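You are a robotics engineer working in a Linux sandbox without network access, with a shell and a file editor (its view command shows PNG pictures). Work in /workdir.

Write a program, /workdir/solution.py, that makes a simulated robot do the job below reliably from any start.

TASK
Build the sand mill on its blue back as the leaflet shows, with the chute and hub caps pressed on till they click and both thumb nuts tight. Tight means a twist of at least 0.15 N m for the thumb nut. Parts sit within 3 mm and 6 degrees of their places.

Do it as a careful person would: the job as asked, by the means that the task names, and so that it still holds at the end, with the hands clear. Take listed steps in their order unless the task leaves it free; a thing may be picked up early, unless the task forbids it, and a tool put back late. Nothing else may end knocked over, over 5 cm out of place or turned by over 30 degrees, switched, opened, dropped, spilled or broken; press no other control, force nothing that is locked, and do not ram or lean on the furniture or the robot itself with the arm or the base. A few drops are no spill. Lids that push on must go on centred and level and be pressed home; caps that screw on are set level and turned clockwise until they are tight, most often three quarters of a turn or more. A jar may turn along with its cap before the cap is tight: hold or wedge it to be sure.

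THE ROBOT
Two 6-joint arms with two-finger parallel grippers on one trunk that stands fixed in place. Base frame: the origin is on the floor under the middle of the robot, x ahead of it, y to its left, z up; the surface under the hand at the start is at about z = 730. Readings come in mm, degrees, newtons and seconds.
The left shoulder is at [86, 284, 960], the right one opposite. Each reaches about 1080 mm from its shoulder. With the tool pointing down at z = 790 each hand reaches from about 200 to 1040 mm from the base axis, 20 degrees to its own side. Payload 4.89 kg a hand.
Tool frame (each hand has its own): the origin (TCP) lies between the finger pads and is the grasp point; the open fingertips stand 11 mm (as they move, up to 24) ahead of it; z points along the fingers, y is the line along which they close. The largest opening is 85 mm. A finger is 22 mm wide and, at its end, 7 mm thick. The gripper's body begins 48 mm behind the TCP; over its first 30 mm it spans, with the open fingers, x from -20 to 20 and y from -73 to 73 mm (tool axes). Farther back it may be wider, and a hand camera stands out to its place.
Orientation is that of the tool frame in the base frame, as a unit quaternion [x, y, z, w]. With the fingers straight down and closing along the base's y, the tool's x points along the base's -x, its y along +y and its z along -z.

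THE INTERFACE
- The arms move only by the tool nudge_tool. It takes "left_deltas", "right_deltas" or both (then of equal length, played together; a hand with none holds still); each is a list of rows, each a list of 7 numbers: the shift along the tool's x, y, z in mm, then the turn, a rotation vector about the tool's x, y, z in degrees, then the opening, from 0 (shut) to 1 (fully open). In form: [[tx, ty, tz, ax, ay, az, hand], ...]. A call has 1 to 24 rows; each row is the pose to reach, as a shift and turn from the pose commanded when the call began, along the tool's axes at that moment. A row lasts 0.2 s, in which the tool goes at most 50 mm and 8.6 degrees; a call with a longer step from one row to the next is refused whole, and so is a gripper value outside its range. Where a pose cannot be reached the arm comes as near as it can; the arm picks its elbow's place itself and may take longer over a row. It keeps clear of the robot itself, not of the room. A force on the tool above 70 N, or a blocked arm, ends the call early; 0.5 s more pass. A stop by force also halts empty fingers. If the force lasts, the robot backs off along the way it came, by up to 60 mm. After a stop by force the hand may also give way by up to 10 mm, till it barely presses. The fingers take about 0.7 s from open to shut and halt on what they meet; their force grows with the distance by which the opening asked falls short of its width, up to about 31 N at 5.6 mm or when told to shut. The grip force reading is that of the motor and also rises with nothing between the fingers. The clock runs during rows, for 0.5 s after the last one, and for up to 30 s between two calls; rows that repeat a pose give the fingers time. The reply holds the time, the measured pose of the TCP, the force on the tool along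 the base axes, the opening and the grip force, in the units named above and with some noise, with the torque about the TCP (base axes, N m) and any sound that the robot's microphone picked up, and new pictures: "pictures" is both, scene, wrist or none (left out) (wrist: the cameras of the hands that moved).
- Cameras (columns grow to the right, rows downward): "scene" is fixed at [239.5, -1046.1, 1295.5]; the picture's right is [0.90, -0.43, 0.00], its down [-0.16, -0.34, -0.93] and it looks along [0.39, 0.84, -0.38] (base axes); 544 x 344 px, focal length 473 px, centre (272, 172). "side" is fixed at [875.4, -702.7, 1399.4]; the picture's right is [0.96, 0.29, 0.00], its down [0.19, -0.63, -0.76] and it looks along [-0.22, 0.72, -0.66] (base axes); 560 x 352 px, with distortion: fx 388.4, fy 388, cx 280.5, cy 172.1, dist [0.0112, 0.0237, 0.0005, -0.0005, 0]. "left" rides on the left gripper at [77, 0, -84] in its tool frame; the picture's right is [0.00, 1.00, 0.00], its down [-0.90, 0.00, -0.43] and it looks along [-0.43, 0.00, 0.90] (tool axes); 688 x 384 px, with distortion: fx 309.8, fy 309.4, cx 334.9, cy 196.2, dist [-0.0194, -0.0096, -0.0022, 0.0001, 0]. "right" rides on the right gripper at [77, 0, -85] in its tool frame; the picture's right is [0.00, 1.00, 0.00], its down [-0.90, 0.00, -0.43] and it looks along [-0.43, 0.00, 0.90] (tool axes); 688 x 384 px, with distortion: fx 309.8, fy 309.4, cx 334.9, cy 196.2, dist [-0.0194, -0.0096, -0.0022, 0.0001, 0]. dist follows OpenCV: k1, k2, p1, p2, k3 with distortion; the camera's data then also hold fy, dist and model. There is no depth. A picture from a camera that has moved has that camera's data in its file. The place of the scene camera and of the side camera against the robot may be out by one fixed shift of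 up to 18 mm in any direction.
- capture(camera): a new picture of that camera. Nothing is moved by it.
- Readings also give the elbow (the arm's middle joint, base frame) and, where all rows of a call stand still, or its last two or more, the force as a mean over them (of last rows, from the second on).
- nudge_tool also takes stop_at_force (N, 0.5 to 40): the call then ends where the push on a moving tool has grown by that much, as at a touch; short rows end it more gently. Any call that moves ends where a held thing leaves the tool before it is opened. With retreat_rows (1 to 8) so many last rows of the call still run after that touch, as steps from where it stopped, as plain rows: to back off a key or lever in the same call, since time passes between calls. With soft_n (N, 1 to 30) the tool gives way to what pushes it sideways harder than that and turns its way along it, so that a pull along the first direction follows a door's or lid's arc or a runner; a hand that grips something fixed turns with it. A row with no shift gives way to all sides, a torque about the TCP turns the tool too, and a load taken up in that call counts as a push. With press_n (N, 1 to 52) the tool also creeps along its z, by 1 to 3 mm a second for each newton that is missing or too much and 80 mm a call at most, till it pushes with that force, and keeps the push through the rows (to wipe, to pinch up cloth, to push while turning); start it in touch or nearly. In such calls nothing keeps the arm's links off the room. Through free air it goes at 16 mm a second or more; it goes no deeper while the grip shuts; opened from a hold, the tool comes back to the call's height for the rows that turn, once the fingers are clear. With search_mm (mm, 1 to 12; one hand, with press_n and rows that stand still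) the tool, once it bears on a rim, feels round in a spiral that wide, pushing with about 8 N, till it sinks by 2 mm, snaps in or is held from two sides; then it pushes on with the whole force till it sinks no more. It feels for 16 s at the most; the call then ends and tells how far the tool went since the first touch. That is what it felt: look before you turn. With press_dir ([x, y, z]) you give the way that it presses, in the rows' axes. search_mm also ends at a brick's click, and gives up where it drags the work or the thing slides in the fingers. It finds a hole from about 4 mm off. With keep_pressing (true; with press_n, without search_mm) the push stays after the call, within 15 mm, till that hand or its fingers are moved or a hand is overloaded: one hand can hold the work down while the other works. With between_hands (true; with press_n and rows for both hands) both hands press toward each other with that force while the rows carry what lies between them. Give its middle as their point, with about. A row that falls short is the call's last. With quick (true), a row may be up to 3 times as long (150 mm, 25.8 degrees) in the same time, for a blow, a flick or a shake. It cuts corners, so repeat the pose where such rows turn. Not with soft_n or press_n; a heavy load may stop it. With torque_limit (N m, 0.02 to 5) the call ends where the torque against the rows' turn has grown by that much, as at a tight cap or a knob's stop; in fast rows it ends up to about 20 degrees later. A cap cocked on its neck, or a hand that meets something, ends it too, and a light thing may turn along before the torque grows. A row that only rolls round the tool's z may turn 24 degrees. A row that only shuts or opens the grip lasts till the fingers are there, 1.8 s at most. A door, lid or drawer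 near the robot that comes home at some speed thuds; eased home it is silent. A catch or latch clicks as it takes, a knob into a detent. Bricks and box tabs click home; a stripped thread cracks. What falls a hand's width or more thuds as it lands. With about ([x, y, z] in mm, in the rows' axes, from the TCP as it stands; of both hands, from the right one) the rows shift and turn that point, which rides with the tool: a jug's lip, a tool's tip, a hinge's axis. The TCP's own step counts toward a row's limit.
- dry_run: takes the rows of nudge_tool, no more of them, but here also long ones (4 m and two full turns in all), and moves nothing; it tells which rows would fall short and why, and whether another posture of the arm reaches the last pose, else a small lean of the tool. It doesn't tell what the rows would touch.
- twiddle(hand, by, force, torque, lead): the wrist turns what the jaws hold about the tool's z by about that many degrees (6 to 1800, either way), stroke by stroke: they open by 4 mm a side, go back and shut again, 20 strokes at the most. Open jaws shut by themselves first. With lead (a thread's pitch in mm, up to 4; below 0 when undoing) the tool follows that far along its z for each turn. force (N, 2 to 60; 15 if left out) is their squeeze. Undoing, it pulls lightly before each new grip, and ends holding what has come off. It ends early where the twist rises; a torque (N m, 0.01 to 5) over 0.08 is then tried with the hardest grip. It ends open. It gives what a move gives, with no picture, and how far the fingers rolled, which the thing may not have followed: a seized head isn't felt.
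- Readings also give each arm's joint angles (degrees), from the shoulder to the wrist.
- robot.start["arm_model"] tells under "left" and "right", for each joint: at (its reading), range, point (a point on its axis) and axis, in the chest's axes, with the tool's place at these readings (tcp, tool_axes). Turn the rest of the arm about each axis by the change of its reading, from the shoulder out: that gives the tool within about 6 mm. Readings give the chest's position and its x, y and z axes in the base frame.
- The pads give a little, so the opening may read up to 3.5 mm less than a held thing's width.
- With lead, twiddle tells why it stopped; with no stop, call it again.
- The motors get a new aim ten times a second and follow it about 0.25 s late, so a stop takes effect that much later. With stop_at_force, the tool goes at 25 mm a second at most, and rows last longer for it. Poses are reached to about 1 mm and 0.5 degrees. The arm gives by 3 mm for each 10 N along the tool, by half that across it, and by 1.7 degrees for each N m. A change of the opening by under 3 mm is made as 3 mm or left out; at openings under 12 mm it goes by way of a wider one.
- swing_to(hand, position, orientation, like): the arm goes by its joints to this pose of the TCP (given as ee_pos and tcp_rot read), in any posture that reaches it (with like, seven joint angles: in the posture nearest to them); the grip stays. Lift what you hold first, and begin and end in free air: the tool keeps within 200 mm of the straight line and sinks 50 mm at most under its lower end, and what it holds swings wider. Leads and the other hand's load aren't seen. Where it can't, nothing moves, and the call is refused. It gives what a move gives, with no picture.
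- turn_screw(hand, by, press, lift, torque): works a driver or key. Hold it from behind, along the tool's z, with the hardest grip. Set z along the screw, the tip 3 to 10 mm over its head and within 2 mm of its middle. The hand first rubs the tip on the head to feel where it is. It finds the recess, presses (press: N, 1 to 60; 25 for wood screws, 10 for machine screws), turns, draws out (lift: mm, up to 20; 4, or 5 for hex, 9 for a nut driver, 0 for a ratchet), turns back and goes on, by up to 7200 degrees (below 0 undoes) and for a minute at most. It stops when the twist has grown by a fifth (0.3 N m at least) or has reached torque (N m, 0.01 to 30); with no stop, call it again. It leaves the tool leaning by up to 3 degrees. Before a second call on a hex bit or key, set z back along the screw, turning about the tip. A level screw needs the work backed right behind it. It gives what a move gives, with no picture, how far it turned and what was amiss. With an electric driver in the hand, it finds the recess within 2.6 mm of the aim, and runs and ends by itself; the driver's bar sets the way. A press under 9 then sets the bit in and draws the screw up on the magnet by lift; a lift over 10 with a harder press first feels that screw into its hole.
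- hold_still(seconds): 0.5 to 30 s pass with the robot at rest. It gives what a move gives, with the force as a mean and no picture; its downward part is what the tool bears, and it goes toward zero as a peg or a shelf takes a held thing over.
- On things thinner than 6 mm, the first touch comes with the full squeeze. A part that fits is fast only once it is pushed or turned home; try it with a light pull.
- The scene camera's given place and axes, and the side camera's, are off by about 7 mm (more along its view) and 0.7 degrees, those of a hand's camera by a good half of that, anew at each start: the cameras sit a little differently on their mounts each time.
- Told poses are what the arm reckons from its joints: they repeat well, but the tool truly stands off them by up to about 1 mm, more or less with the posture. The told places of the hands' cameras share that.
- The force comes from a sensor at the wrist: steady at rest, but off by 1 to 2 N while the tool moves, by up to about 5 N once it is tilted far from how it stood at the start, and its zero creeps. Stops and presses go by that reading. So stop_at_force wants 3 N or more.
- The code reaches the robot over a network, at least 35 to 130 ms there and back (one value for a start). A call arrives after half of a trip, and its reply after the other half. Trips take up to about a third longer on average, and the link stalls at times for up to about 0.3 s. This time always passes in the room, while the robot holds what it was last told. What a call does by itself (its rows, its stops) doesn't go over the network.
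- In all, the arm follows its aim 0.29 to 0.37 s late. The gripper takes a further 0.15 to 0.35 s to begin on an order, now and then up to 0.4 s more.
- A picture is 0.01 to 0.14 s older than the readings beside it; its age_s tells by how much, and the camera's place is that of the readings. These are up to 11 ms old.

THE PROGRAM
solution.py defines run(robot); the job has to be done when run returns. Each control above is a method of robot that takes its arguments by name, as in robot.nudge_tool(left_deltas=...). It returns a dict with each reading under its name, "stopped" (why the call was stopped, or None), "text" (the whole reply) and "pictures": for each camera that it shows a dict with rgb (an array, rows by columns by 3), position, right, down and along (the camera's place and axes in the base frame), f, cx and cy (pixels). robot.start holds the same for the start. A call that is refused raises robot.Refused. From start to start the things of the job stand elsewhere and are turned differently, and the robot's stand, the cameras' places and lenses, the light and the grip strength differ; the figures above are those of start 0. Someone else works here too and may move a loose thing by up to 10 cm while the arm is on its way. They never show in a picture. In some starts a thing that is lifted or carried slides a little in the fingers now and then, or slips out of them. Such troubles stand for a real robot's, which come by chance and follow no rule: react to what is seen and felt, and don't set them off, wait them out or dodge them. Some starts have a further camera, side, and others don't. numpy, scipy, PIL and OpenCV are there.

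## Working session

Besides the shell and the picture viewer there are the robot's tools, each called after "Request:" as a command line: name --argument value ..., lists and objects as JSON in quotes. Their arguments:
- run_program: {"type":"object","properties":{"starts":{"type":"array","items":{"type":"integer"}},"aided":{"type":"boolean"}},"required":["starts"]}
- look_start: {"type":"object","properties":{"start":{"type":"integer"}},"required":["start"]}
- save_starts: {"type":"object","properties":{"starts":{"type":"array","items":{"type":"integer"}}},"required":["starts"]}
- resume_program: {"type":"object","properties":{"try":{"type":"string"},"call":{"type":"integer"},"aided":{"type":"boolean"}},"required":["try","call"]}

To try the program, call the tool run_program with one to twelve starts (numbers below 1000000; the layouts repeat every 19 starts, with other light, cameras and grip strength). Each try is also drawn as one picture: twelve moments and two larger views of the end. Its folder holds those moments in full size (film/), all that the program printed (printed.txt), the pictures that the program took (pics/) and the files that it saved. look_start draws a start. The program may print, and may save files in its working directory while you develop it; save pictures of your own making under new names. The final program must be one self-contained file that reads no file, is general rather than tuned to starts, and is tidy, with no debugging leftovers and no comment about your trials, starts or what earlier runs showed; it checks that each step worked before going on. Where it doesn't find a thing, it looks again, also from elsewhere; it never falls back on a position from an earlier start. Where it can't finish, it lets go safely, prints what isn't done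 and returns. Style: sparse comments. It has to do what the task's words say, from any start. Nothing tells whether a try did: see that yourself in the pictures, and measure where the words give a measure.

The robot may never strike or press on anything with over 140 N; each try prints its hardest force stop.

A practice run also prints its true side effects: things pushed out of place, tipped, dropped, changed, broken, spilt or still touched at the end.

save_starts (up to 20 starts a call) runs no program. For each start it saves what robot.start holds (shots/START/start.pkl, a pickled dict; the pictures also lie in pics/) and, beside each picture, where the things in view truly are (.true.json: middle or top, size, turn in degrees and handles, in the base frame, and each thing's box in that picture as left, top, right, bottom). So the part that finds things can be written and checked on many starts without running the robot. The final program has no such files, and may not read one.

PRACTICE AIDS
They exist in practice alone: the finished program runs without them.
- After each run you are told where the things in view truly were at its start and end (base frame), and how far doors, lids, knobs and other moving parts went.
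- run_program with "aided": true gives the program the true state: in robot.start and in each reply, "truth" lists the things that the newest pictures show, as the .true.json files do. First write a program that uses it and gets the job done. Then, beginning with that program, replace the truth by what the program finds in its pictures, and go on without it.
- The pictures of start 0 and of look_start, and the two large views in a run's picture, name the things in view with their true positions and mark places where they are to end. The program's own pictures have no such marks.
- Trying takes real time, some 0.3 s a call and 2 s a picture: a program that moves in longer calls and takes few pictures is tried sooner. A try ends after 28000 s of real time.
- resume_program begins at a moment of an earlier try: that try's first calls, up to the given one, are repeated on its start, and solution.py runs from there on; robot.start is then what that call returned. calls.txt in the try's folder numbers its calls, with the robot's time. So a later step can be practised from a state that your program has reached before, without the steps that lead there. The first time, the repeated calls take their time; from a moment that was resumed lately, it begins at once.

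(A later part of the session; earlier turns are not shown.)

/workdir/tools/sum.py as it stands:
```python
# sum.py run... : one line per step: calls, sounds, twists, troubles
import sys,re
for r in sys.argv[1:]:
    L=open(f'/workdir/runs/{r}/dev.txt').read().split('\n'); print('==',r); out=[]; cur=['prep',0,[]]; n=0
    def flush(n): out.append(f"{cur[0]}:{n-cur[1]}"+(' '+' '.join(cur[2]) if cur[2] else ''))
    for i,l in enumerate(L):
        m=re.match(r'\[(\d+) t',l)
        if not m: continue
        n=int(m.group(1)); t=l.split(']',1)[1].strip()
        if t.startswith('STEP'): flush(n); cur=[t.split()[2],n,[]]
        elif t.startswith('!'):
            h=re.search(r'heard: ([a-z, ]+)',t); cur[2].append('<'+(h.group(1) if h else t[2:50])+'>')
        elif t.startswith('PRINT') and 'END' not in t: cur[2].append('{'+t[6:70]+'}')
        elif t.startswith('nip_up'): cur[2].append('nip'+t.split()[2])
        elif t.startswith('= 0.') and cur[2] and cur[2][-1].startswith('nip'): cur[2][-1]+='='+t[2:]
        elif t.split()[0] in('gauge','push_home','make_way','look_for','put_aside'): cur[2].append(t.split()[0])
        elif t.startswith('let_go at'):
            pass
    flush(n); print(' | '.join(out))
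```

Request:
run_program --starts '[1008,1009,1010,1011,1012,1013,1014,1015,1016,1017,1018,1019]'

```text
start 1008: the program ran to its end; ended at 1095 s after 575 calls; force stops 0; side effects: none; picture: runs/036_start1008/film.png
truly, at the start (base frame, mm): sand mill back middle [732.0, 129.0, 762.0], turned 73.0 degrees; cross bar middle [761.0, -145.0, 748.0], turned -73.0 degrees; steel axle middle [673.0, 441.0, 760.0], turned -90.0 degrees; red paddle wheel middle [843.0, 291.0, 749.0], turned -90.0 degrees; steel axle middle [673.0, 391.0, 760.0], turned -90.0 degrees; yellow paddle wheel middle [846.0, 441.0, 749.0], turned -73.0 degrees; steel axle middle [673.0, 341.0, 760.0], turned -90.0 degrees; green paddle wheel middle [841.0, 365.0, 749.0], turned -179.0 degrees; sand hopper middle [883.0, -204.0, 754.0], turned 113.0 degrees; mill foot middle [807.0, -255.0, 754.0], turned -73.0 degrees; hub cap middle [766.0, 439.0, 740.0], turned 136.0 degrees; hub cap middle [775.0, 262.0, 740.0], turned -161.0 degrees; hub cap middle [717.0, 291.0, 740.0], turned 81.0 degrees; sand chute middle [757.0, -310.0, 751.0], turned -73.0 degrees; thumb nut middle [756.0, -224.0, 741.0], turned 9.0 degrees; thumb nut middle [711.0, -313.0, 741.0], turned -73.0 degrees
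truly, at the end (base frame, mm): sand mill back middle [730.0, 95.0, 762.0], turned 40.0 degrees; cross bar middle [728.0, 83.0, 782.0], turned 41.0 degrees; steel axle middle [715.0, 132.0, 761.0], turned -110.0 degrees; red paddle wheel middle [715.0, 132.0, 758.0], turned 10.0 degrees; steel axle middle [729.0, 76.0, 761.0], turned -125.0 degrees; yellow paddle wheel middle [729.0, 75.0, 758.0], turned -140.0 degrees; steel axle middle [782.0, 53.0, 761.0], turned -109.0 degrees; green paddle wheel middle [782.0, 53.0, 758.0], turned 161.0 degrees; sand hopper middle [667.0, 169.0, 755.0], turned 40.0 degrees; mill foot middle [801.0, 12.0, 755.0], turned 40.0 degrees; hub cap middle [714.0, 132.0, 788.0], turned 112.0 degrees; hub cap middle [782.0, 53.0, 788.0], turned -102.0 degrees; hub cap middle [728.0, 76.0, 788.0], turned 60.0 degrees; sand chute middle [682.0, 101.0, 752.0], turned 40.0 degrees; thumb nut middle [775.0, -5.0, 789.0], turned 42.0 degrees; thumb nut middle [650.0, 142.0, 789.0], turned -111.0 degrees
END 0 left; t 1095 real 2416

start 1009: the program ran to its end; ended at 1114 s after 596 calls; force stops 0; side effects: none; picture: runs/036_start1009/film.png
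truly, at the start (base frame, mm): sand mill back middle [741.0, 20.0, 762.0], turned 40.0 degrees; cross bar middle [810.0, -195.0, 748.0], turned -95.0 degrees; steel axle middle [666.0, 395.0, 760.0], turned -86.0 degrees; red paddle wheel middle [847.0, 258.0, 749.0], turned -86.0 degrees; steel axle middle [669.0, 345.0, 760.0], turned -86.0 degrees; yellow paddle wheel middle [860.0, 425.0, 749.0], turned 69.0 degrees; steel axle middle [673.0, 295.0, 760.0], turned -86.0 degrees; green paddle wheel middle [758.0, 366.0, 749.0], turned 168.0 degrees; sand hopper middle [880.0, -324.0, 754.0], turned -95.0 degrees; mill foot middle [810.0, -314.0, 754.0], turned -95.0 degrees; hub cap middle [720.0, 436.0, 740.0], turned -113.0 degrees; hub cap middle [706.0, 277.0, 740.0], turned -139.0 degrees; hub cap middle [683.0, 236.0, 740.0], turned -86.0 degrees; sand chute middle [744.0, -345.0, 751.0], turned -95.0 degrees; thumb nut middle [755.0, -279.0, 741.0], turned -128.0 degrees; thumb nut middle [700.0, -330.0, 741.0], turned -95.0 degrees
truly, at the end (base frame, mm): sand mill back middle [740.0, 22.0, 762.0], turned 40.0 degrees; cross bar middle [738.0, 9.0, 782.0], turned 40.0 degrees; red paddle wheel middle [725.0, 59.0, 758.0], turned -50.0 degrees; yellow paddle wheel middle [738.0, 1.0, 758.0], turned -20.0 degrees; steel axle middle [725.0, 59.0, 761.0], turned -110.0 degrees; green paddle wheel middle [791.0, -22.0, 758.0], turned 160.0 degrees; sand hopper middle [678.0, 97.0, 755.0], turned 40.0 degrees; mill foot middle [810.0, -63.0, 755.0], turned 39.0 degrees; hub cap middle [791.0, -21.0, 788.0], turned -55.0 degrees; hub cap middle [738.0, 2.0, 788.0], turned 142.0 degrees; hub cap middle [724.0, 59.0, 788.0], turned -97.0 degrees; sand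 chute middle [692.0, 28.0, 752.0], turned 39.0 degrees; thumb nut middle [784.0, -80.0, 789.0], turned -90.0 degrees; thumb nut middle [660.0, 69.0, 789.0], turned -139.0 degrees; wheel tray middle [766.0, 327.0, 738.0], turned -86.0 degrees; hopper tray middle [804.0, -267.0, 737.0], turned -95.0 degrees
END 0 left; t 1114 real 2470

start 1010: the program ran to its end; ended at 1069 s after 571 calls; force stops 0; side effects: none; picture: runs/036_start1010/film.png
truly, at the start (base frame, mm): sand mill back middle [593.0, 550.0, 762.0], turned 148.0 degrees; cross bar middle [762.0, 333.0, 748.0], turned -39.0 degrees; steel axle middle [270.0, 682.0, 760.0], turned -45.0 degrees; red paddle wheel middle [517.0, 691.0, 749.0], turned -43.0 degrees; steel axle middle [305.0, 646.0, 760.0], turned -45.0 degrees; yellow paddle wheel middle [382.0, 829.0, 749.0], turned 83.0 degrees; steel axle middle [341.0, 611.0, 760.0], turned -45.0 degrees; green paddle wheel middle [456.0, 752.0, 749.0], turned -87.0 degrees; sand hopper middle [902.0, 333.0, 754.0], turned -22.0 degrees; mill foot middle [861.0, 266.0, 754.0], turned -39.0 degrees; hub cap middle [397.0, 714.0, 740.0], turned 58.0 degrees; hub cap middle [492.0, 651.0, 740.0], turned 179.0 degrees; hub cap middle [402.0, 554.0, 740.0], turned 81.0 degrees; sand chute middle [850.0, 193.0, 751.0], turned -39.0 degrees; thumb nut middle [615.0, 359.0, 737.0], turned 114.0 degrees; thumb nut middle [813.0, 166.0, 741.0], turned -39.0 degrees
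truly, at the end (base frame, mm): sand mill back middle [552.0, 447.0, 762.0], turned 88.0 degrees; cross bar middle [561.0, 436.0, 782.0], turned 88.0 degrees; red paddle wheel middle [514.0, 460.0, 758.0], turned 148.0 degrees; yellow paddle wheel middle [566.0, 431.0, 758.0], turned 28.0 degrees; green paddle wheel middle [618.0, 456.0, 758.0], turned -92.0 degrees; sand hopper middle [455.0, 450.0, 755.0], turned 88.0 degrees; mill foot middle [662.0, 443.0, 755.0], turned 88.0 degrees; hub cap middle [514.0, 459.0, 788.0], turned 19.0 degrees; hub cap middle [565.0, 431.0, 788.0], turned -149.0 degrees; hub cap middle [618.0, 455.0, 788.0], turned 123.0 degrees; sand chute middle [515.0, 415.0, 752.0], turned 88.0 degrees; thumb nut middle [657.0, 412.0, 789.0], turned -39.0 degrees; thumb nut middle [463.0, 419.0, 789.0], turned -39.0 degrees; wheel tray middle [390.0, 696.0, 738.0], turned -45.0 degrees
END 0 left; t 1069 real 2367

start 1011: the program ran to its end; ended at 1089 s after 584 calls; force stops 0; side effects: none; picture: runs/036_start1011/film.png
truly, at the start (base frame, mm): sand mill back middle [823.0, 50.0, 762.0], turned 69.0 degrees; cross bar middle [799.0, -153.0, 748.0], turned -89.0 degrees; steel axle middle [723.0, 441.0, 760.0], turned -90.0 degrees; red paddle wheel middle [985.0, 422.0, 745.0], turned 80.0 degrees; steel axle middle [723.0, 391.0, 760.0], turned -90.0 degrees; yellow paddle wheel middle [896.0, 441.0, 749.0], turned -73.0 degrees; steel axle middle [723.0, 341.0, 760.0], turned -90.0 degrees; green paddle wheel middle [861.0, 339.0, 749.0], turned -90.0 degrees; sand hopper middle [882.0, -274.0, 754.0], turned -89.0 degrees; mill foot middle [812.0, -271.0, 754.0], turned -89.0 degrees; hub cap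 middle [881.0, 508.0, 736.0], turned 56.0 degrees; hub cap middle [783.0, 220.0, 736.0], turned 68.0 degrees; hub cap middle [739.0, 309.0, 740.0], turned -69.0 degrees; sand chute middle [748.0, -309.0, 751.0], turned -89.0 degrees; thumb nut middle [767.0, -218.0, 741.0], turned 89.0 degrees; thumb nut middle [703.0, -299.0, 741.0], turned -89.0 degrees
truly, at the end (base frame, mm): sand mill back middle [763.0, 61.0, 762.0], turned 39.0 degrees; cross bar middle [762.0, 48.0, 782.0], turned 39.0 degrees; red paddle wheel middle [748.0, 99.0, 758.0], turned 99.0 degrees; yellow paddle wheel middle [761.0, 42.0, 758.0], turned -141.0 degrees; steel axle middle [814.0, 18.0, 761.0], turned -126.0 degrees; green paddle wheel middle [813.0, 18.0, 758.0], turned -141.0 degrees; sand hopper middle [701.0, 136.0, 755.0], turned 39.0 degrees; mill foot middle [832.0, -23.0, 755.0], turned 39.0 degrees; hub cap middle [814.0, 17.0, 788.0], turned -62.0 degrees; hub cap middle [761.0, 41.0, 788.0], turned 139.0 degrees; hub cap middle [749.0, 98.0, 788.0], turned -78.0 degrees; sand chute middle [715.0, 68.0, 752.0], turned 38.0 degrees; thumb nut middle [805.0, -41.0, 789.0], turned 131.0 degrees; thumb nut middle [683.0, 110.0, 789.0], turned -140.0 degrees; wheel tray middle [818.0, 366.0, 738.0], turned -90.0 degrees; hopper tray middle [800.0, -225.0, 737.0], turned -89.0 degrees
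END 0 left; t 1089 real 2325

start 1012: the program ran to its end; ended at 1048 s after 571 calls; force stops 0; side effects: none; picture: runs/036_start1012/film.png
truly, at the start (base frame, mm): sand mill back middle [787.0, 55.0, 762.0], turned 120.0 degrees; cross bar middle [764.0, -205.0, 748.0], turned -94.0 degrees; steel axle middle [668.0, 391.0, 760.0], turned -90.0 degrees; red paddle wheel middle [874.0, 221.0, 749.0], turned -62.0 degrees; steel axle middle [668.0, 341.0, 760.0], turned -90.0 degrees; yellow paddle wheel middle [859.0, 326.0, 749.0], turned 146.0 degrees; steel axle middle [668.0, 291.0, 760.0], turned -90.0 degrees; green paddle wheel middle [756.0, 330.0, 749.0], turned -171.0 degrees; sand hopper middle [834.0, -314.0, 754.0], turned 12.0 degrees; mill foot middle [766.0, -324.0, 754.0], turned -94.0 degrees; hub cap middle [789.0, 412.0, 740.0], turned -146.0 degrees; hub cap middle [760.0, 212.0, 740.0], turned -57.0 degrees; hub cap middle [699.0, 242.0, 740.0], turned -126.0 degrees; sand chute middle [700.0, -357.0, 751.0], turned -94.0 degrees; thumb nut middle [671.0, -262.0, 741.0], turned -173.0 degrees; thumb nut middle [656.0, -343.0, 741.0], turned -94.0 degrees
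truly, at the end (base frame, mm): sand mill back middle [727.0, -41.0, 762.0], turned 94.0 degrees; cross bar middle [735.0, -50.0, 782.0], turned 94.0 degrees; steel axle middle [742.0, -54.0, 761.0], turned -131.0 degrees; red paddle wheel middle [688.0, -31.0, 758.0], turned -86.0 degrees; steel axle middle [792.0, -24.0, 761.0], turned -95.0 degrees; yellow paddle wheel middle [742.0, -54.0, 758.0], turned 109.0 degrees; steel axle middle [688.0, -31.0, 761.0], turned -116.0 degrees; green paddle wheel middle [791.0, -24.0, 758.0], turned -161.0 degrees; sand hopper middle [630.0, -48.0, 755.0], turned 94.0 degrees; mill foot middle [835.0, -33.0, 755.0], turned 94.0 degrees; hub cap middle [740.0, -54.0, 788.0], turned -134.0 degrees; hub cap middle [790.0, -24.0, 788.0], turned -5.0 degrees; hub cap middle [687.0, -32.0, 788.0], turned -146.0 degrees; sand chute middle [693.0, -76.0, 752.0], turned 94.0 degrees; thumb nut middle [641.0, -78.0, 789.0], turned 171.0 degrees; thumb nut middle [835.0, -64.0, 789.0], turned -175.0 degrees
END 0 left; t 1048 real 2367

start 1013: the program ran to its end; ended at 1253 s after 705 calls; force stops 0; side effects: none; picture: runs/036_start1013/film.png
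truly, at the start (base frame, mm): sand mill back middle [769.0, 95.0, 762.0], turned 109.0 degrees; cross bar middle [751.0, -143.0, 748.0], turned -85.0 degrees; steel axle middle [673.0, 441.0, 760.0], turned -90.0 degrees; red paddle wheel middle [1003.0, 478.0, 745.0], turned -88.0 degrees; steel axle middle [673.0, 391.0, 760.0], turned -90.0 degrees; yellow paddle wheel middle [854.0, 466.0, 749.0], turned 133.0 degrees; steel axle middle [673.0, 341.0, 760.0], turned -90.0 degrees; green paddle wheel middle [830.0, 384.0, 749.0], turned -15.0 degrees; sand hopper middle [842.0, -259.0, 754.0], turned -85.0 degrees; mill foot middle [771.0, -260.0, 754.0], turned -85.0 degrees; hub cap middle [649.0, 472.0, 740.0], turned -157.0 degrees; hub cap middle [774.0, 258.0, 740.0], turned -123.0 degrees; hub cap middle [727.0, 332.0, 740.0], turned 44.0 degrees; sand chute middle [711.0, -302.0, 751.0], turned -85.0 degrees; thumb nut middle [674.0, -220.0, 741.0], turned 81.0 degrees; thumb nut middle [665.0, -295.0, 741.0], turned -85.0 degrees
truly, at the end (base frame, mm): sand mill back middle [757.0, 89.0, 762.0], turned 39.0 degrees; cross bar middle [754.0, 76.0, 782.0], turned 39.0 degrees; steel axle middle [742.0, 126.0, 761.0], turned -111.0 degrees; red paddle wheel middle [743.0, 127.0, 758.0], turned -81.0 degrees; steel axle middle [755.0, 69.0, 761.0], turned -111.0 degrees; yellow paddle wheel middle [755.0, 69.0, 758.0], turned 159.0 degrees; steel axle middle [808.0, 45.0, 761.0], turned -112.0 degrees; green paddle wheel middle [808.0, 46.0, 758.0], turned -141.0 degrees; sand hopper middle [696.0, 165.0, 755.0], turned 39.0 degrees; mill foot middle [826.0, 4.0, 755.0], turned 39.0 degrees; hub cap middle [807.0, 45.0, 788.0], turned -143.0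 degrees; hub cap middle [754.0, 70.0, 788.0], turned -63.0 degrees; hub cap middle [741.0, 126.0, 788.0], turned 33.0 degrees; sand chute middle [709.0, 96.0, 752.0], turned 38.0 degrees; thumb nut middle [799.0, -13.0, 789.0], turned 112.0 degrees; thumb nut middle [677.0, 138.0, 789.0], turned -132.0 degrees
Trying again: the nut did not go onto its seat.
END 0 left; t 1252 real 2722

start 1014: the program ran to its end; ended at 1144 s after 611 calls; force stops 0; side effects: none; picture: runs/036_start1014/film.png
truly, at the start (base frame, mm): sand mill back middle [907.0, 136.0, 762.0], turned 101.0 degrees; cross bar middle [864.0, -102.0, 748.0], turned -92.0 degrees; steel axle middle [773.0, 491.0, 760.0], turned -90.0 degrees; red paddle wheel middle [1057.0, 455.0, 745.0], turned -116.0 degrees; steel axle middle [773.0, 441.0, 760.0], turned -90.0 degrees; yellow paddle wheel middle [900.0, 506.0, 749.0], turned 99.0 degrees; steel axle middle [773.0, 391.0, 760.0], turned -90.0 degrees; green paddle wheel middle [908.0, 416.0, 749.0], turned -56.0 degrees; sand hopper middle [949.0, -258.0, 754.0], turned 82.0 degrees; mill foot middle [871.0, -221.0, 754.0], turned -92.0 degrees; hub cap middle [830.0, 390.0, 740.0], turned 119.0 degrees; hub cap middle [888.0, 339.0, 740.0], turned -90.0 degrees; hub cap middle [782.0, 250.0, 736.0], turned 99.0 degrees; sand chute middle [806.0, -256.0, 751.0], turned -92.0 degrees; thumb nut middle [820.0, 20.0, 737.0], turned 10.0 degrees; thumb nut middle [762.0, -244.0, 741.0], turned -92.0 degrees
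truly, at the end (base frame, mm): sand mill back middle [751.0, 103.0, 762.0], turned 10.0 degrees; cross bar middle [742.0, 93.0, 782.0], turned 10.0 degrees; steel axle middle [774.0, 40.0, 761.0], turned -110.0 degrees; red paddle wheel middle [757.0, 142.0, 758.0], turned -110.0 degrees; steel axle middle [757.0, 143.0, 761.0], turned -111.0 degrees; yellow paddle wheel middle [740.0, 87.0, 758.0], turned -50.0 degrees; steel axle middle [740.0, 87.0, 761.0], turned -110.0 degrees; green paddle wheel middle [774.0, 41.0, 758.0], turned -66.0 degrees; sand hopper middle [735.0, 199.0, 755.0], turned 10.0 degrees; mill foot middle [770.0, -4.0, 755.0], turned 10.0 degrees; hub cap middle [739.0, 88.0, 788.0], turned 95.0 degrees; hub cap middle [756.0, 143.0, 788.0], turned -103.0 degrees; hub cap middle [773.0, 41.0, 788.0], turned 31.0 degrees; sand chute middle [713.0, 133.0, 752.0], turned 10.0 degrees; thumb nut middle [706.0, 185.0, 789.0], turned -35.0 degrees; thumb nut middle [739.0, -6.0, 789.0], turned -87.0 degrees
END 0 left; t 1144 real 2470

start 1015: the program ran to its end; ended at 1068 s after 548 calls; force stops 0; side effects: none; picture: runs/036_start1015/film.png
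truly, at the start (base frame, mm): sand mill back middle [900.0, 148.0, 762.0], turned 111.0 degrees; cross bar middle [868.0, -91.0, 748.0], turned -90.0 degrees; steel axle middle [773.0, 491.0, 760.0], turned -90.0 degrees; red paddle wheel middle [970.0, 321.0, 749.0], turned 87.0 degrees; steel axle middle [773.0, 441.0, 760.0], turned -90.0 degrees; yellow paddle wheel middle [946.0, 491.0, 749.0], turned -73.0 degrees; steel axle middle [773.0, 391.0, 760.0], turned -90.0 degrees; green paddle wheel middle [840.0, 405.0, 749.0], turned -146.0 degrees; sand hopper middle [949.0, -214.0, 754.0], turned -90.0 degrees; mill foot middle [878.0, -210.0, 754.0], turned -90.0 degrees; hub cap middle [843.0, 486.0, 740.0], turned -90.0 degrees; hub cap middle [912.0, 352.0, 740.0], turned 86.0 degrees; hub cap middle [822.0, 313.0, 740.0], turned -76.0 degrees; sand chute middle [815.0, -247.0, 751.0], turned -90.0 degrees; thumb nut middle [770.0, -176.0, 741.0], turned -90.0 degrees; thumb nut middle [770.0, -236.0, 741.0], turned -90.0 degrees
truly, at the end (base frame, mm): sand mill back middle [756.0, 111.0, 762.0], turned -1.0 degrees; cross bar middle [746.0, 103.0, 782.0], turned -1.0 degrees; steel axle middle [767.0, 45.0, 761.0], turned -121.0 degrees; red paddle wheel middle [768.0, 149.0, 758.0], turned 119.0 degrees; steel axle middle [768.0, 149.0, 761.0], turned -106.0 degrees; yellow paddle wheel middle [742.0, 98.0, 758.0], turned 179.0 degrees; steel axle middle [742.0, 97.0, 761.0], turned -121.0 degrees; green paddle wheel middle [767.0, 45.0, 758.0], turned 179.0 degrees; sand hopper middle [757.0, 208.0, 755.0], turned -1.0 degrees; mill foot middle [755.0, 1.0, 755.0], turned -1.0 degrees; hub cap middle [768.0, 150.0, 788.0], turned -118.0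 degrees; hub cap middle [741.0, 98.0, 788.0], turned 60.0 degrees; hub cap middle [766.0, 46.0, 788.0], turned -24.0 degrees; sand chute middle [724.0, 147.0, 752.0], turned -1.0 degrees; thumb nut middle [726.0, 200.0, 789.0], turned -166.0 degrees; thumb nut middle [724.0, 6.0, 789.0], turned -93.0 degrees
END 0 left; t 1068 real 2308

start 1016: the program ran to its end; ended at 1078 s after 552 calls; force stops 0; side effects: none; picture: runs/036_start1016/film.png
truly, at the start (base frame, mm): sand mill back middle [749.0, 53.0, 762.0], turned 66.0 degrees; cross bar middle [735.0, -157.0, 748.0], turned -87.0 degrees; steel axle middle [673.0, 441.0, 760.0], turned -90.0 degrees; red paddle wheel middle [859.0, 287.0, 749.0], turned 93.0 degrees; steel axle middle [673.0, 391.0, 760.0], turned -90.0 degrees; yellow paddle wheel middle [863.0, 373.0, 749.0], turned 128.0 degrees; steel axle middle [673.0, 341.0, 760.0], turned -90.0 degrees; green paddle wheel middle [768.0, 369.0, 749.0], turned -108.0 degrees; sand hopper middle [830.0, -280.0, 754.0], turned -43.0 degrees; mill foot middle [752.0, -275.0, 754.0], turned -87.0 degrees; hub cap middle [659.0, 482.0, 740.0], turned -21.0 degrees; hub cap middle [777.0, 208.0, 736.0], turned -122.0 degrees; hub cap middle [682.0, 194.0, 736.0], turned -20.0 degrees; sand chute middle [690.0, -315.0, 751.0], turned -87.0 degrees; thumb nut middle [704.0, -232.0, 741.0], turned 82.0 degrees; thumb nut middle [645.0, -306.0, 741.0], turned -87.0 degrees
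truly, at the end (base frame, mm): sand mill back middle [736.0, 56.0, 762.0], turned 56.0 degrees; cross bar middle [738.0, 44.0, 782.0], turned 56.0 degrees; steel axle middle [711.0, 88.0, 761.0], turned -123.0 degrees; red paddle wheel middle [712.0, 88.0, 758.0], turned 56.0 degrees; steel axle middle [740.0, 37.0, 761.0], turned -123.0 degrees; yellow paddle wheel middle [741.0, 37.0, 758.0], turned 101.0 degrees; steel axle middle [798.0, 30.0, 761.0], turned -109.0 degrees; green paddle wheel middle [798.0, 31.0, 758.0], turned -124.0 degrees; sand hopper middle [656.0, 110.0, 755.0], turned 56.0 degrees; mill foot middle [828.0, -3.0, 755.0], turned 57.0 degrees; hub cap middle [797.0, 30.0, 788.0], turned -137.0 degrees; hub cap middle [740.0, 37.0, 788.0], turned -80.0 degrees; hub cap middle [711.0, 87.0, 788.0], turned -72.0 degrees; sand chute middle [688.0, 49.0, 752.0], turned 56.0 degrees; thumb nut middle [808.0, -28.0, 789.0], turned 128.0 degrees; thumb nut middle [646.0, 79.0, 789.0], turned -114.0 degrees
END 0 left; t 1078 real 2383

start 1017: the program ran to its end; ended at 1054 s after 576 calls; force stops 0; side effects: none; picture: runs/036_start1017/film.png
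truly, at the start (base frame, mm): sand mill back middle [825.0, -21.0, 762.0], turned -16.0 degrees; cross bar middle [769.0, -245.0, 748.0], turned -89.0 degrees; steel axle middle [673.0, 341.0, 760.0], turned -90.0 degrees; red paddle wheel middle [825.0, 176.0, 749.0], turned 147.0 degrees; steel axle middle [673.0, 291.0, 760.0], turned -90.0 degrees; yellow paddle wheel middle [846.0, 341.0, 749.0], turned -73.0 degrees; steel axle middle [673.0, 241.0, 760.0], turned -90.0 degrees; green paddle wheel middle [751.0, 273.0, 749.0], turned 173.0 degrees; sand hopper middle [854.0, -334.0, 754.0], turned -99.0 degrees; mill foot middle [781.0, -364.0, 754.0], turned -89.0 degrees; hub cap middle [849.0, 265.0, 740.0], turned 176.0 degrees; hub cap middle [749.0, 160.0, 740.0], turned 110.0 degrees; hub cap middle [690.0, 153.0, 740.0], turned 17.0 degrees; sand chute middle [718.0, -402.0, 751.0], turned -89.0 degrees; thumb nut middle [689.0, -323.0, 741.0], turned -33.0 degrees; thumb nut middle [673.0, -391.0, 741.0], turned -89.0 degrees
truly, at the end (base frame, mm): sand mill back middle [773.0, -17.0, 762.0], turned -24.0 degrees; cross bar middle [761.0, -21.0, 782.0], turned -24.0 degrees; steel axle middle [758.0, -83.0, 761.0], turned -114.0 degrees; red paddle wheel middle [799.0, 12.0, 758.0], turned 66.0 degrees; steel axle middle [755.0, -24.0, 761.0], turned -114.0 degrees; yellow paddle wheel middle [755.0, -24.0, 758.0], turned -144.0 degrees; steel axle middle [800.0, 13.0, 761.0], turned -113.0 degrees; green paddle wheel middle [757.0, -83.0, 758.0], turned 148.0 degrees; sand hopper middle [812.0, 72.0, 755.0], turned -23.0 degrees; mill foot middle [729.0, -118.0, 755.0], turned -24.0 degrees; hub cap middle [799.0, 13.0, 788.0], turned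 161.0 degrees; hub cap middle [755.0, -24.0, 788.0], turned 155.0 degrees; hub cap middle [758.0, -82.0, 788.0], turned 69.0 degrees; sand chute middle [757.0, 28.0, 752.0], turned -24.0 degrees; thumb nut middle [780.0, 76.0, 789.0], turned 33.0 degrees; thumb nut middle [702.0, -102.0, 789.0], turned -114.0 degrees
Trying again: the hopper slipped out of the hand.
END 0 left; t 1054 real 2293

start 1018: the program ran to its end; ended at 1130 s after 553 calls; force stops 0; side effects: none; picture: runs/036_start1018/film.png
truly, at the start (base frame, mm): sand mill back middle [744.0, -26.0, 762.0], turned -133.0 degrees; cross bar middle [768.0, -242.0, 748.0], turned -90.0 degrees; steel axle middle [673.0, 341.0, 760.0], turned -90.0 degrees; red paddle wheel middle [826.0, 231.0, 749.0], turned 48.0 degrees; steel axle middle [673.0, 291.0, 760.0], turned -90.0 degrees; yellow paddle wheel middle [773.0, 366.0, 749.0], turned 164.0 degrees; steel axle middle [673.0, 241.0, 760.0], turned -90.0 degrees; green paddle wheel middle [724.0, 260.0, 749.0], turned 113.0 degrees; sand hopper middle [948.0, -342.0, 750.0], turned -84.0 degrees; mill foot middle [778.0, -360.0, 754.0], turned -90.0 degrees; hub cap middle [890.0, 254.0, 740.0], turned 15.0 degrees; hub cap middle [751.0, 153.0, 740.0], turned -168.0 degrees; hub cap middle [710.0, 150.0, 740.0], turned 3.0 degrees; sand chute middle [715.0, -397.0, 751.0], turned -90.0 degrees; thumb nut middle [670.0, -326.0, 741.0], turned -90.0 degrees; thumb nut middle [670.0, -386.0, 741.0], turned -90.0 degrees
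truly, at the end (base frame, mm): sand mill back middle [742.0, -33.0, 762.0], turned -131.0 degrees; cross bar middle [741.0, -20.0, 782.0], turned -131.0 degrees; red paddle wheel middle [763.0, -67.0, 758.0], turned -11.0 degrees; yellow paddle wheel middle [741.0, -12.0, 758.0], turned 49.0 degrees; steel axle middle [762.0, -67.0, 761.0], turned -101.0 degrees; green paddle wheel middle [685.0, 1.0, 758.0], turned 109.0 degrees; sand hopper middle [815.0, -96.0, 755.0], turned -131.0 degrees; mill foot middle [659.0, 40.0, 755.0], turned -131.0 degrees; hub cap middle [762.0, -67.0, 788.0], turned -16.0 degrees; hub cap middle [740.0, -13.0, 788.0], turned -108.0 degrees; hub cap middle [684.0, 1.0, 788.0], turned 56.0 degrees; sand chute middle [790.0, -32.0, 752.0], turned -132.0 degrees; thumb nut middle [682.0, 60.0, 789.0], turned -53.0 degrees; thumb nut middle [828.0, -67.0, 789.0], turned -118.0 degrees; hopper tray middle [768.0, -314.0, 737.0], turned -90.0 degrees; wheel tray middle [768.0, 266.0, 738.0], turned -90.0 degrees
END 0 left; t 1130 real 2524

start 1019: the program ran to its end; ended at 1060 s after 546 calls; force stops 0; side effects: none; picture: runs/036_start1019/film.png
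truly, at the start (base frame, mm): sand mill back middle [919.0, 71.0, 762.0], turned 69.0 degrees; cross bar middle [878.0, -137.0, 748.0], turned 86.0 degrees; steel axle middle [773.0, 441.0, 760.0], turned -90.0 degrees; red paddle wheel middle [943.0, 291.0, 749.0], turned -90.0 degrees; steel axle middle [773.0, 391.0, 760.0], turned -90.0 degrees; yellow paddle wheel middle [928.0, 427.0, 749.0], turned -1.0 degrees; steel axle middle [773.0, 341.0, 760.0], turned -90.0 degrees; green paddle wheel middle [848.0, 368.0, 749.0], turned -42.0 degrees; sand hopper middle [941.0, -258.0, 754.0], turned -88.0 degrees; mill foot middle [871.0, -257.0, 754.0], turned -88.0 degrees; hub cap middle [838.0, 464.0, 740.0], turned 37.0 degrees; hub cap middle [874.0, 252.0, 740.0], turned 35.0 degrees; hub cap middle [778.0, 201.0, 736.0], turned -118.0 degrees; sand chute middle [808.0, -296.0, 751.0], turned -88.0 degrees; thumb nut middle [817.0, -219.0, 741.0], turned -22.0 degrees; thumb nut middle [763.0, -287.0, 741.0], turned -88.0 degrees
truly, at the end (base frame, mm): sand mill back middle [773.0, 62.0, 762.0], turned 0.0 degrees; cross bar middle [764.0, 54.0, 782.0], turned 0.0 degrees; steel axle middle [759.0, 48.0, 761.0], turned -120.0 degrees; red paddle wheel middle [785.0, 100.0, 758.0], turned -90.0 degrees; yellow paddle wheel middle [759.0, 49.0, 758.0], turned -60.0 degrees; steel axle middle [785.0, -3.0, 761.0], turned -120.0 degrees; green paddle wheel middle [785.0, -4.0, 758.0], turned -60.0 degrees; sand hopper middle [773.0, 159.0, 755.0], turned 0.0 degrees; mill foot middle [774.0, -47.0, 755.0], turned 0.0 degrees; hub cap middle [785.0, 101.0, 788.0], turned -53.0 degrees; hub cap middle [759.0, 49.0, 788.0], turned 96.0 degrees; hub cap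 middle [785.0, -3.0, 788.0], turned -112.0 degrees; sand chute middle [740.0, 98.0, 752.0], turned -1.0 degrees; thumb nut middle [742.0, 150.0, 789.0], turned -109.0 degrees; thumb nut middle [742.0, -44.0, 789.0], turned -86.0 degrees
END 0 left; t 1060 real 2291
```

```bash
cd /workdir; cp -r src old/src_n; python3 tools/sum.py 036_start10{08,09,10,11,12,13,14,15,16,17,18,19} | sed 's/| \(axle\|wheel\|hopper\|foot\|bar\):2[0-9] \(|\)/|/g; s/| \(axle\|wheel\|hopper\|foot\|bar\):2[0-9] \(|\)/|/g'
```

```text
== 036_start1008
prep:43 | chute:26 <snap> | hopper:24 | nut:79 | nut:124 nip5=0.32 nip5=0.33 | cap:43 look_for <snap> | cap:24 <snap> | cap:29 <snap>
== 036_start1009
prep:30 | chute:26 <snap> | hopper:23 | nut:77 | nut:132 nip5=0.30 nip5=0.29 | cap:31 <snap> | cap:59 look_for make_way put_aside look_for <snap> | cap:40 <snap> <pop> push_home <snap>
== 036_start1010
prep:33 | chute:26 <snap> | wheel:41 look_for | bar:22 | nut:77 | nut:124 nip5=0.30 nip5=0.30 | cap:35 <snap> | cap:24 <snap> | cap:29 <snap>
== 036_start1011
prep:43 | chute:51 look_for <snap> | hopper:23 | nut:77 | nut:130 nip5=0.27 nip5=0.22 | cap:25 <snap> | cap:24 <snap> | cap:31 <snap>
== 036_start1012
prep:43 | chute:27 <snap> | hopper:25 | foot:33 | nut:75 | nut:133 nip5=0.27 nip5=0.26 | cap:26 <snap> | cap:25 <snap> | cap:28 <snap>
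== 036_start1013
prep:43 | chute:26 <snap> | wheel:42 look_for | nut:77 | nut:81 {Trying again: the nut did not go onto its seat.} | nut:174 nip5=0.28 nip5=0.27 | cap:25 <snap> | cap:24 <snap> | cap:30 <snap>
== 036_start1014
prep:69 put_aside | chute:45 look_for <snap> | hopper:39 make_way put_aside | nut:78 | nut:124 nip5=0.30 nip5=0.28 | cap:25 <snap> | cap:24 <snap> | cap:30 <snap>
== 036_start1015
prep:43 | chute:26 <snap> | hopper:23 | nut:80 | nut:122 nip5=0.29 nip5=0.34 | cap:24 <snap> | cap:24 <snap> | cap:29 <snap>
== 036_start1016
prep:43 | chute:26 <snap> | hopper:23 | nut:78 | nut:127 nip5=0.23 nip5=0.29 | cap:24 <snap> | cap:24 <snap> | cap:29 <snap>
== 036_start1017
prep:47 | chute:28 <snap> | hopper:13 <stopped in row 4 (right hand): the held thing le> {Trying again: the hopper slipped out of the hand.} | hopper:34 look_for | nut:76 | nut:123 nip5=0.28 nip5=0.27 | cap:24 <snap> | cap:24 <snap> | cap:29 <snap>
== 036_start1018
prep:30 | chute:25 <snap> | hopper:23 | nut:91 | nut:128 nip5=0.26 nip5=0.26 | cap:24 <snap> | cap:24 <snap> | cap:29 <snap>
== 036_start1019
prep:43 | chute:26 <snap> | hopper:23 | nut:79 | nut:121 nip5=0.28 nip5=0.29 | cap:24 <snap> | cap:24 <snap> | cap:29 <snap>
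```

```bash
cd /workdir; n=$(grep -n 'did not go onto' runs/036_start1013/dev.txt | head -1 | cut -d: -f1); sed -n "$((n-62)),$((n+40))p" runs/036_start1013/dev.txt | cut -c1-170
```

```text
[332 t598 r957]   press 8 330 -> z813.5 j6 164.8 F[-1.9 -0.7  7.9] Tz 0.04 w26.0 
[338 t613 r1009]   press 8 330 -> z812.7 j6 164.9 F[-1.7 -1.4  7.7] Tz 0.02 w26.4 
[344 t628 r1067]   press 8 330 -> z813.4 j6 165.0 F[-1.3 -1.2  8.1] Tz 0.03 w26.0 
[350 t644 r1123]   press 8 330 -> z812.6 j6 165.1 F[-1.7 -1.1  7.9] Tz 0.04 w25.6 
[356 t658 r1175]   press 8 330 -> z812.8 j6 165.3 F[-1.3 -0.1  7.6] Tz 0.03 w25.2 
[363 t676 r1232]   press 8 330 -> z812.7 j6 22.0 F[-0.1 -0.5  1.4] Tz -0.08 w25.2 stopped in row 8 (right hand): the torque grew by 
[368 t681 r1244]   fit fit_back p98 back [3.1 1.5 0.  0.  0.  2.2] s0.77/366 chute s0.99/142 hopper s0.99/273 foot s0.85/154 bar s0.88/357 nut s0.74/125 axle s0.00/0 axle
[371 t684 r1248]   fit find_nut p99 back [ 0.2 -0.   0.   0.   0.   0. ] s0.72/366 chute s0.97/118 hopper s0.98/275 foot s0.88/154 bar s0.88/343 nut s0.86/125 axle s0.00/
[371 t684 r1248]   fit find_nut p99 nut [-0.   0.   0.1  0.   0.   0. ] s0.86 l0.84 seat error [-0. -0.  0.  0.  0.  0.]
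[371 t684 r1248] STEP 11 nut yellow
[371 t684 r1249]  plan r nut 1.0 lean 0 head 1/57 goal lean 0 w25.5 0.5s
[371 t684 r1249] inspect r nut[ 673.5 -219.6  734.    19.2] [ 673.5 -219.6  761.4 -153.4]
[374 t690 r1255]   fit shows p100 nut [ 0.4 -0.1  0.   0.   0.  -0.1] s0.77 l0.84 
[374 t690 r1255]   fit shows p100 nut [0. 0. 0. 0. 0. 0.] s0.78 l0.84 
[374 t690 r1255]  = True
[374 t690 r1255]  plan r nut 1.0 lean 0 head 1/57 goal lean 0 w25.5 0.6s
[374 t690 r1255] reach_for r nut[ 674.  -219.5  734.    19.1] [ 674.  -219.5  761.4  180. ] 38
[377 t696 r1262]   fit shows p101 nut [-0.3  0.1  0.   0.   0.   0.2] s0.77 l0.86 
[377 t696 r1262]   fit shows p101 nut [-0.1  0.1  0.   0.   0.  -0. ] s0.80 l0.85 
[378 t698 r1264]  = True
[383 t706 r1277]  held p102 [ 0.  -0.2 -0.6 -0.1  0.5  0. ] s0.78/125 l0.84 w26.0
[383 t706 r1277]  fit fit_back p102 back [1.1 2.1 0.  0.  0.  0.1] s0.94/353 chute s0.00/0 hopper s0.00/0 foot s0.94/288 bar s0.90/200 nut s0.00/0 axle s0.00/0 axle s0.00
[386 t710 r1284]  held p103 [ 0.1  0.1 -0.1 -0.2  0.1  0. ] s0.74/125 l0.85 w26.0
[386 t710 r1284]  fit line_up p103 back [ 0.2 -0.4  0.   0.   0.  -0.1] s0.95/314 chute s0.00/0 hopper s0.00/0 foot s0.92/246 bar s0.91/242 nut s0.00/0 axle s0.00/0 axle 
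[389 t714 r1298]  press 3 0 -> z820.2 j6 -65.7 F[ 0.4 -0.4  2.4] Tz -0.01 w26.0 
[391 t716 r1303]  held p104 [ 0.1 -0.1 -0.1  0.2  0.1  0. ] s0.75/125 l0.84 w26.0
[391 t716 r1304]  fit line_up p104 back [-0.   0.5  0.   0.   0.  -0. ] s0.96/299 chute s0.00/0 hopper s0.00/0 foot s0.92/212 bar s0.92/244 nut s0.00/0 axle s0.00/0 axle 
[394 t719 r1310]  held p105 [ 0.1  0.1 -0.1 -0.1 -0.1  0. ] s0.74/125 l0.85 w26.0
[394 t719 r1310]  fit line_up p105 back [-0.   0.1  0.   0.   0.  -0. ] s0.94/314 chute s0.00/0 hopper s0.00/0 foot s0.96/250 bar s0.93/242 nut s0.00/0 axle s0.00/0 axle 
[397 t724 r1323]  press 3 0 -> z821.2 j6 -66.2 F[ 0.2 -0.1  2.6] Tz -0.01 w26.0 
[399 t725 r1329]  held p106 [ 0.1  0.  -0.   0.   0.1  0. ] s0.74/125 l0.84 w26.0
[399 t725 r1329]  fit line_up p106 back [-0.3 -0.4  0.   0.   0.   0. ] s0.94/305 chute s0.00/0 hopper s0.00/0 foot s0.92/226 bar s0.92/252 nut s0.00/0 axle s0.00/0 axle 
[402 t728 r1336]  held p107 [ 0.1 -0.  -0.1  0.   0.1  0. ] s0.78/125 l0.85 w26.0
[402 t728 r1337]  fit line_up p107 back [0.3 0.6 0.  0.  0.  0. ] s0.98/315 chute s0.00/0 hopper s0.00/0 foot s0.91/252 bar s0.93/242 nut s0.00/0 axle s0.00/0 axle s0.00/
[405 t733 r1349]  press 3 0 -> z820.9 j6 -66.0 F[-0.1 -0.1  2.7] Tz -0.01 w26.0 
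[407 t734 r1354]  held p108 [ 0.1  0.  -0.1  0.1  0.1  0. ] s0.79/125 l0.84 w26.0
[407 t734 r1354]  fit line_up p108 back [-0.3 -0.1  0.   0.   0.  -0. ] s0.96/307 chute s0.00/0 hopper s0.00/0 foot s0.89/241 bar s0.89/243 nut s0.00/0 axle s0.00/0 axle 
[410 t737 r1361]  held p109 [ 0.1 -0.  -0.1 -0.1  0.1  0. ] s0.79/125 l0.84 w26.0
[410 t737 r1361]  fit line_up p109 back [0.1 0.1 0.  0.  0.  0.1] s0.93/316 chute s0.00/0 hopper s0.00/0 foot s0.93/255 bar s0.92/238 nut s0.00/0 axle s0.00/0 axle s0.00/
[413 t742 r1373]  press 3 0 -> z821.0 j6 -65.6 F[-0.2  0.5  2.7] Tz 0.0 w26.0 
[415 t743 r1378]  held p110 [ 0.  -0.1 -0.   0.1  0.2  0. ] s0.80/125 l0.84 w26.0
[415 t743 r1378]  fit line_up p110 back [-0. -0.  0.  0.  0. -0.] s0.93/304 chute s0.00/0 hopper s0.00/0 foot s0.92/227 bar s0.94/247 nut s0.00/0 axle s0.00/0 axle s0.00/
[418 t746 r1384]  held p111 [ 0.   0.1 -0.1 -0.1 -0.1  0. ] s0.78/125 l0.84 w26.0
[418 t746 r1384]  fit line_up p111 back [-0.2 -0.2  0.   0.   0.   0.1] s0.94/314 chute s0.00/0 hopper s0.00/0 foot s0.92/240 bar s0.93/242 nut s0.00/0 axle s0.00/0 axle 
[421 t751 r1398]  press 3 0 -> z821.1 j6 -66.1 F[0.1 0.  2.8] Tz -0.02 w26.0 
[423 t752 r1404]  held p112 [ 0.  -0.   0.   0.   0.1  0. ] s0.82/125 l0.83 w26.0
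[423 t752 r1404]  fit line_up p112 back [ 0.5  0.2  0.   0.   0.  -0.3] s0.92/307 chute s0.00/0 hopper s0.00/0 foot s0.94/235 bar s0.85/248 nut s0.00/0 axle s0.00/0 axle 
[426 t755 r1412]  held p113 [ 0.   0.1 -0.1 -0.   0.   0. ] s0.78/125 l0.84 w26.0
[426 t755 r1412]  fit line_up p113 back [ 0.2 -0.2  0.   0.   0.   0. ] s0.95/318 chute s0.00/0 hopper s0.00/0 foot s0.91/253 bar s0.94/234 nut s0.00/0 axle s0.00/0 axle 
[429 t760 r1424]  press 3 0 -> z821.0 j6 -66.1 F[0.2 0.2 2.8] Tz -0.01 w26.0 
[431 t761 r1429]  held p114 [ 0.  -0.  -0.   0.1  0.1  0. ] s0.77/125 l0.84 w26.0
[431 t761 r1429]  fit line_up p114 back [-0.2  0.2  0.   0.   0.  -0. ] s0.98/308 chute s0.00/0 hopper s0.00/0 foot s0.92/226 bar s0.87/244 nut s0.00/0 axle s0.00/0 axle 
[434 t764 r1436]  held p115 [ 0.   0.  -0.  -0.1  0.   0. ] s0.83/125 l0.84 w26.0
[434 t764 r1436]  fit line_up p115 back [ 0.1 -0.1  0.   0.   0.   0.1] s0.94/316 chute s0.00/0 hopper s0.00/0 foot s0.90/252 bar s0.91/241 nut s0.00/0 axle s0.00/0 axle 
[437 t769 r1448]  press 3 0 -> z821.1 j6 -65.9 F[ 0.  -0.   2.8] Tz 0.0 w26.0 
[439 t770 r1454]  held p116 [ 0.  -0.1 -0.   0.1  0.1  0. ] s0.81/125 l0.84 w26.0
[439 t770 r1454]  fit line_up p116 back [-0.2 -0.   0.   0.   0.  -0.1] s0.97/312 chute s0.00/0 hopper s0.00/0 foot s0.88/252 bar s0.93/241 nut s0.00/0 axle s0.00/0 axle 
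[442 t773 r1462]  held p117 [ 0.   0.  -0.  -0.1  0.1  0. ] s0.82/125 l0.84 w26.0
[442 t773 r1462]  fit line_up p117 back [ 0.2 -0.   0.   0.   0.   0.1] s0.96/318 chute s0.00/0 hopper s0.00/0 foot s0.89/256 bar s0.94/226 nut s0.00/0 axle s0.00/0 axle 
[445 t778 r1476]  press 3 0 -> z816.8 j6 -66.2 F[0.1 0.3 0.8] Tz -0.01 w26.0 
[447 t779 r1482]  held p118 [-0.  -0.1  0.   0.2  0.  -0. ] s0.81/125 l0.83 w26.0
[447 t779 r1482]  fit line_up p118 back [-0.8 -0.1  0.   0.   0.  -0.5] s0.79/371 chute s0.00/0 hopper s0.00/0 foot s0.94/205 bar s0.89/254 nut s0.00/0 axle s0.00/0 axle 
[448 t781 r1487] PRINT Trying again: the nut did not go onto its seat.
[448 t781 r1487] recover False
[452 t785 r1494] STEP 11 nut yellow
[454 t786 r1497]  held p119 [ 0.1  0.  -0.2 -0.1  0.1  0. ] s0.86/125 l0.82 w26.0
[454 t786 r1497]  fit fit_back p119 back [ 0.1  0.8  0.   0.   0.  -0. ] s0.96/357 chute s0.00/0 hopper s0.00/0 foot s0.94/308 bar s0.89/180 nut s0.00/0 axle s0.00/0 axle
[457 t790 r1504]  held p120 [ 0.   0.1 -0.1 -0.1 -0.1  0. ] s0.80/125 l0.84 w26.0
[457 t790 r1504]  fit line_up p120 back [-0.1  0.3  0.   0.   0.  -0. ] s0.90/317 chute s0.00/0 hopper s0.00/0 foot s0.91/262 bar s0.96/233 nut s0.00/0 axle s0.00/0 axle 
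[460 t795 r1518]  press 3 0 -> z820.9 j6 -66.1 F[-0.1  0.4  3. ] Tz -0.02 w26.0 
[462 t796 r1523]  held p121 [ 0.  -0.   0.   0.   0.1  0. ] s0.81/125 l0.84 w26.0
[462 t796 r1523]  fit line_up p121 back [ 0.1 -0.1  0.   0.   0.  -0. ] s0.90/309 chute s0.00/0 hopper s0.00/0 foot s0.94/249 bar s0.93/248 nut s0.00/0 axle s0.00/0 axle 
[465 t799 r1529]  held p122 [-0. -0.  0.  0. -0.  0.] s0.77/125 l0.84 w26.0
[465 t799 r1529]  fit line_up p122 back [-0.1 -0.1  0.   0.   0.   0.1] s0.94/317 chute s0.00/0 hopper s0.00/0 foot s0.93/254 bar s0.93/236 nut s0.00/0 axle s0.00/0 axle 
[468 t804 r1541]  press 3 0 -> z821.1 j6 -66.0 F[0.1 0.1 2.7] Tz -0.01 w26.0 
[470 t805 r1546]  held p123 [-0.  0.  0. -0.  0.  0.] s0.78/125 l0.83 w26.0
[470 t805 r1547]  fit line_up p123 back [-0.1  0.1  0.   0.   0.  -0. ] s0.94/307 chute s0.00/0 hopper s0.00/0 foot s0.93/239 bar s0.92/250 nut s0.00/0 axle s0.00/0 axle 
[473 t808 r1553]  held p124 [ 0.  0. -0.  0.  0.  0.] s0.85/125 l0.83 w26.0
[473 t808 r1554]  fit line_up p124 back [ 0.2  0.1  0.   0.   0.  -0. ] s0.94/314 chute s0.00/0 hopper s0.00/0 foot s0.92/258 bar s0.93/239 nut s0.00/0 axle s0.00/0 axle 
[476 t813 r1563]  press 3 0 -> z821.1 j6 -65.8 F[0.  0.2 3.1] Tz -0.01 w26.0 
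[478 t814 r1567]  held p125 [-0. -0.  0.  0.  0.  0.] s0.84/125 l0.84 w26.0
[478 t814 r1567]  fit line_up p125 back [-0.  0.  0.  0.  0.  0.] s0.91/313 chute s0.00/0 hopper s0.00/0 foot s0.94/247 bar s0.93/241 nut s0.00/0 axle s0.00/0 axle s0.00/
[481 t817 r1573]  held p126 [-0.   0.   0.  -0.1 -0.   0. ] s0.83/125 l0.83 w26.0
[481 t817 r1573]  fit line_up p126 back [ 0.1 -0.2  0.   0.   0.   0. ] s0.90/319 chute s0.00/0 hopper s0.00/0 foot s0.95/269 bar s0.92/236 nut s0.00/0 axle s0.00/0 axle 
[483 t818 r1577]  held p127 [ 0.  -0.   0.   0.   0.1  0. ] s0.83/125 l0.84 w26.0
[483 t818 r1577]  fit line_up p127 back [-0.1 -0.   0.   0.   0.   0. ] s0.93/315 chute s0.00/0 hopper s0.00/0 foot s0.93/255 bar s0.91/235 nut s0.00/0 axle s0.00/0 axle 
[486 t823 r1585]  press 3 0 -> z817.4 j6 -65.9 F[0.2 0.3 0.9] Tz -0.02 w26.0 
[488 t824 r1591]  held p128 [ 0.   0.  -0.   0.   0.1  0. ] s0.83/125 l0.84 w26.0
[488 t824 r1591]  fit line_up p128 back [-0.1 -0.2  0.   0.   0.  -0.1] s0.76/376 chute s0.00/0 hopper s0.00/0 foot s0.90/212 bar s0.88/250 nut s0.00/0 axle s0.00/0 axle 
[491 t828 r1599]  held p129 [ 0. -0. -0.  0. -0.  0.] s0.82/125 l0.84 w26.0
[491 t828 r1599]  fit line_up p129 back [-0.2  0.1  0.   0.   0.   0.1] s0.74/343 chute s0.00/0 hopper s0.00/0 foot s0.96/253 bar s0.91/238 nut s0.00/0 axle s0.00/0 axle 
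[494 t832 r1610]  press 3 0 -> z821.0 j6 -66.3 F[-0.2  0.2  2.8] Tz -0.02 w26.0 
[496 t833 r1615]  held p130 [-0.   0.1 -0.  -0.1 -0.1  0. ] s0.82/125 l0.84 w26.0
[496 t833 r1615]  fit line_up p130 back [ 0.2 -0.   0.   0.   0.  -0.1] s0.73/362 chute s0.00/0 hopper s0.00/0 foot s0.95/241 bar s0.93/253 nut s0.00/0 axle s0.00/0 axle 
[499 t836 r1622]  held p131 [ 0.  -0.  -0.   0.   0.1  0. ] s0.84/125 l0.84 w26.0
[499 t836 r1622]  fit line_up p131 back [-0.2  0.5  0.   0.   0.   0.2] s0.85/328 chute s0.00/0 hopper s0.00/0 foot s0.90/251 bar s0.90/238 nut s0.00/0 axle s0.00/0 axle 
[502 t841 r1634]  press 3 0 -> z820.8 j6 -65.8 F[ 0.1 -0.1  2.9] Tz -0.01 w26.0 
[504 t842 r1639]  held p132 [-0.  -0.   0.   0.1  0.   0. ] s0.85/125 l0.84 w26.0
[504 t842 r1639]  fit line_up p132 back [ 0.2  0.3  0.   0.   0.  -0.1] s0.93/309 chute s0.00/0 hopper s0.00/0 foot s0.93/225 bar s0.90/241 nut s0.00/0 axle s0.00/0 axle 
[507 t845 r1647]  held p133 [ 0.   0.  -0.  -0.1 -0.1  0. ] s0.83/125 l0.84 w26.0
[507 t845 r1647]  fit line_up p133 back [-0.1  0.1  0.   0.   0.  -0. ] s0.93/319 chute s0.00/0 hopper s0.00/0 foot s0.94/266 bar s0.92/229 nut s0.00/0 axle s0.00/0 axle 
[510 t850 r1658]  press 3 0 -> z821.0 j6 -65.6 F[0.4 0.4 2.5] Tz -0.01 w26.0 
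[512 t851 r1662]  held p134 [ 0. -0. -0.  0.  0.  0.] s0.85/125 l0.84 w26.0
```

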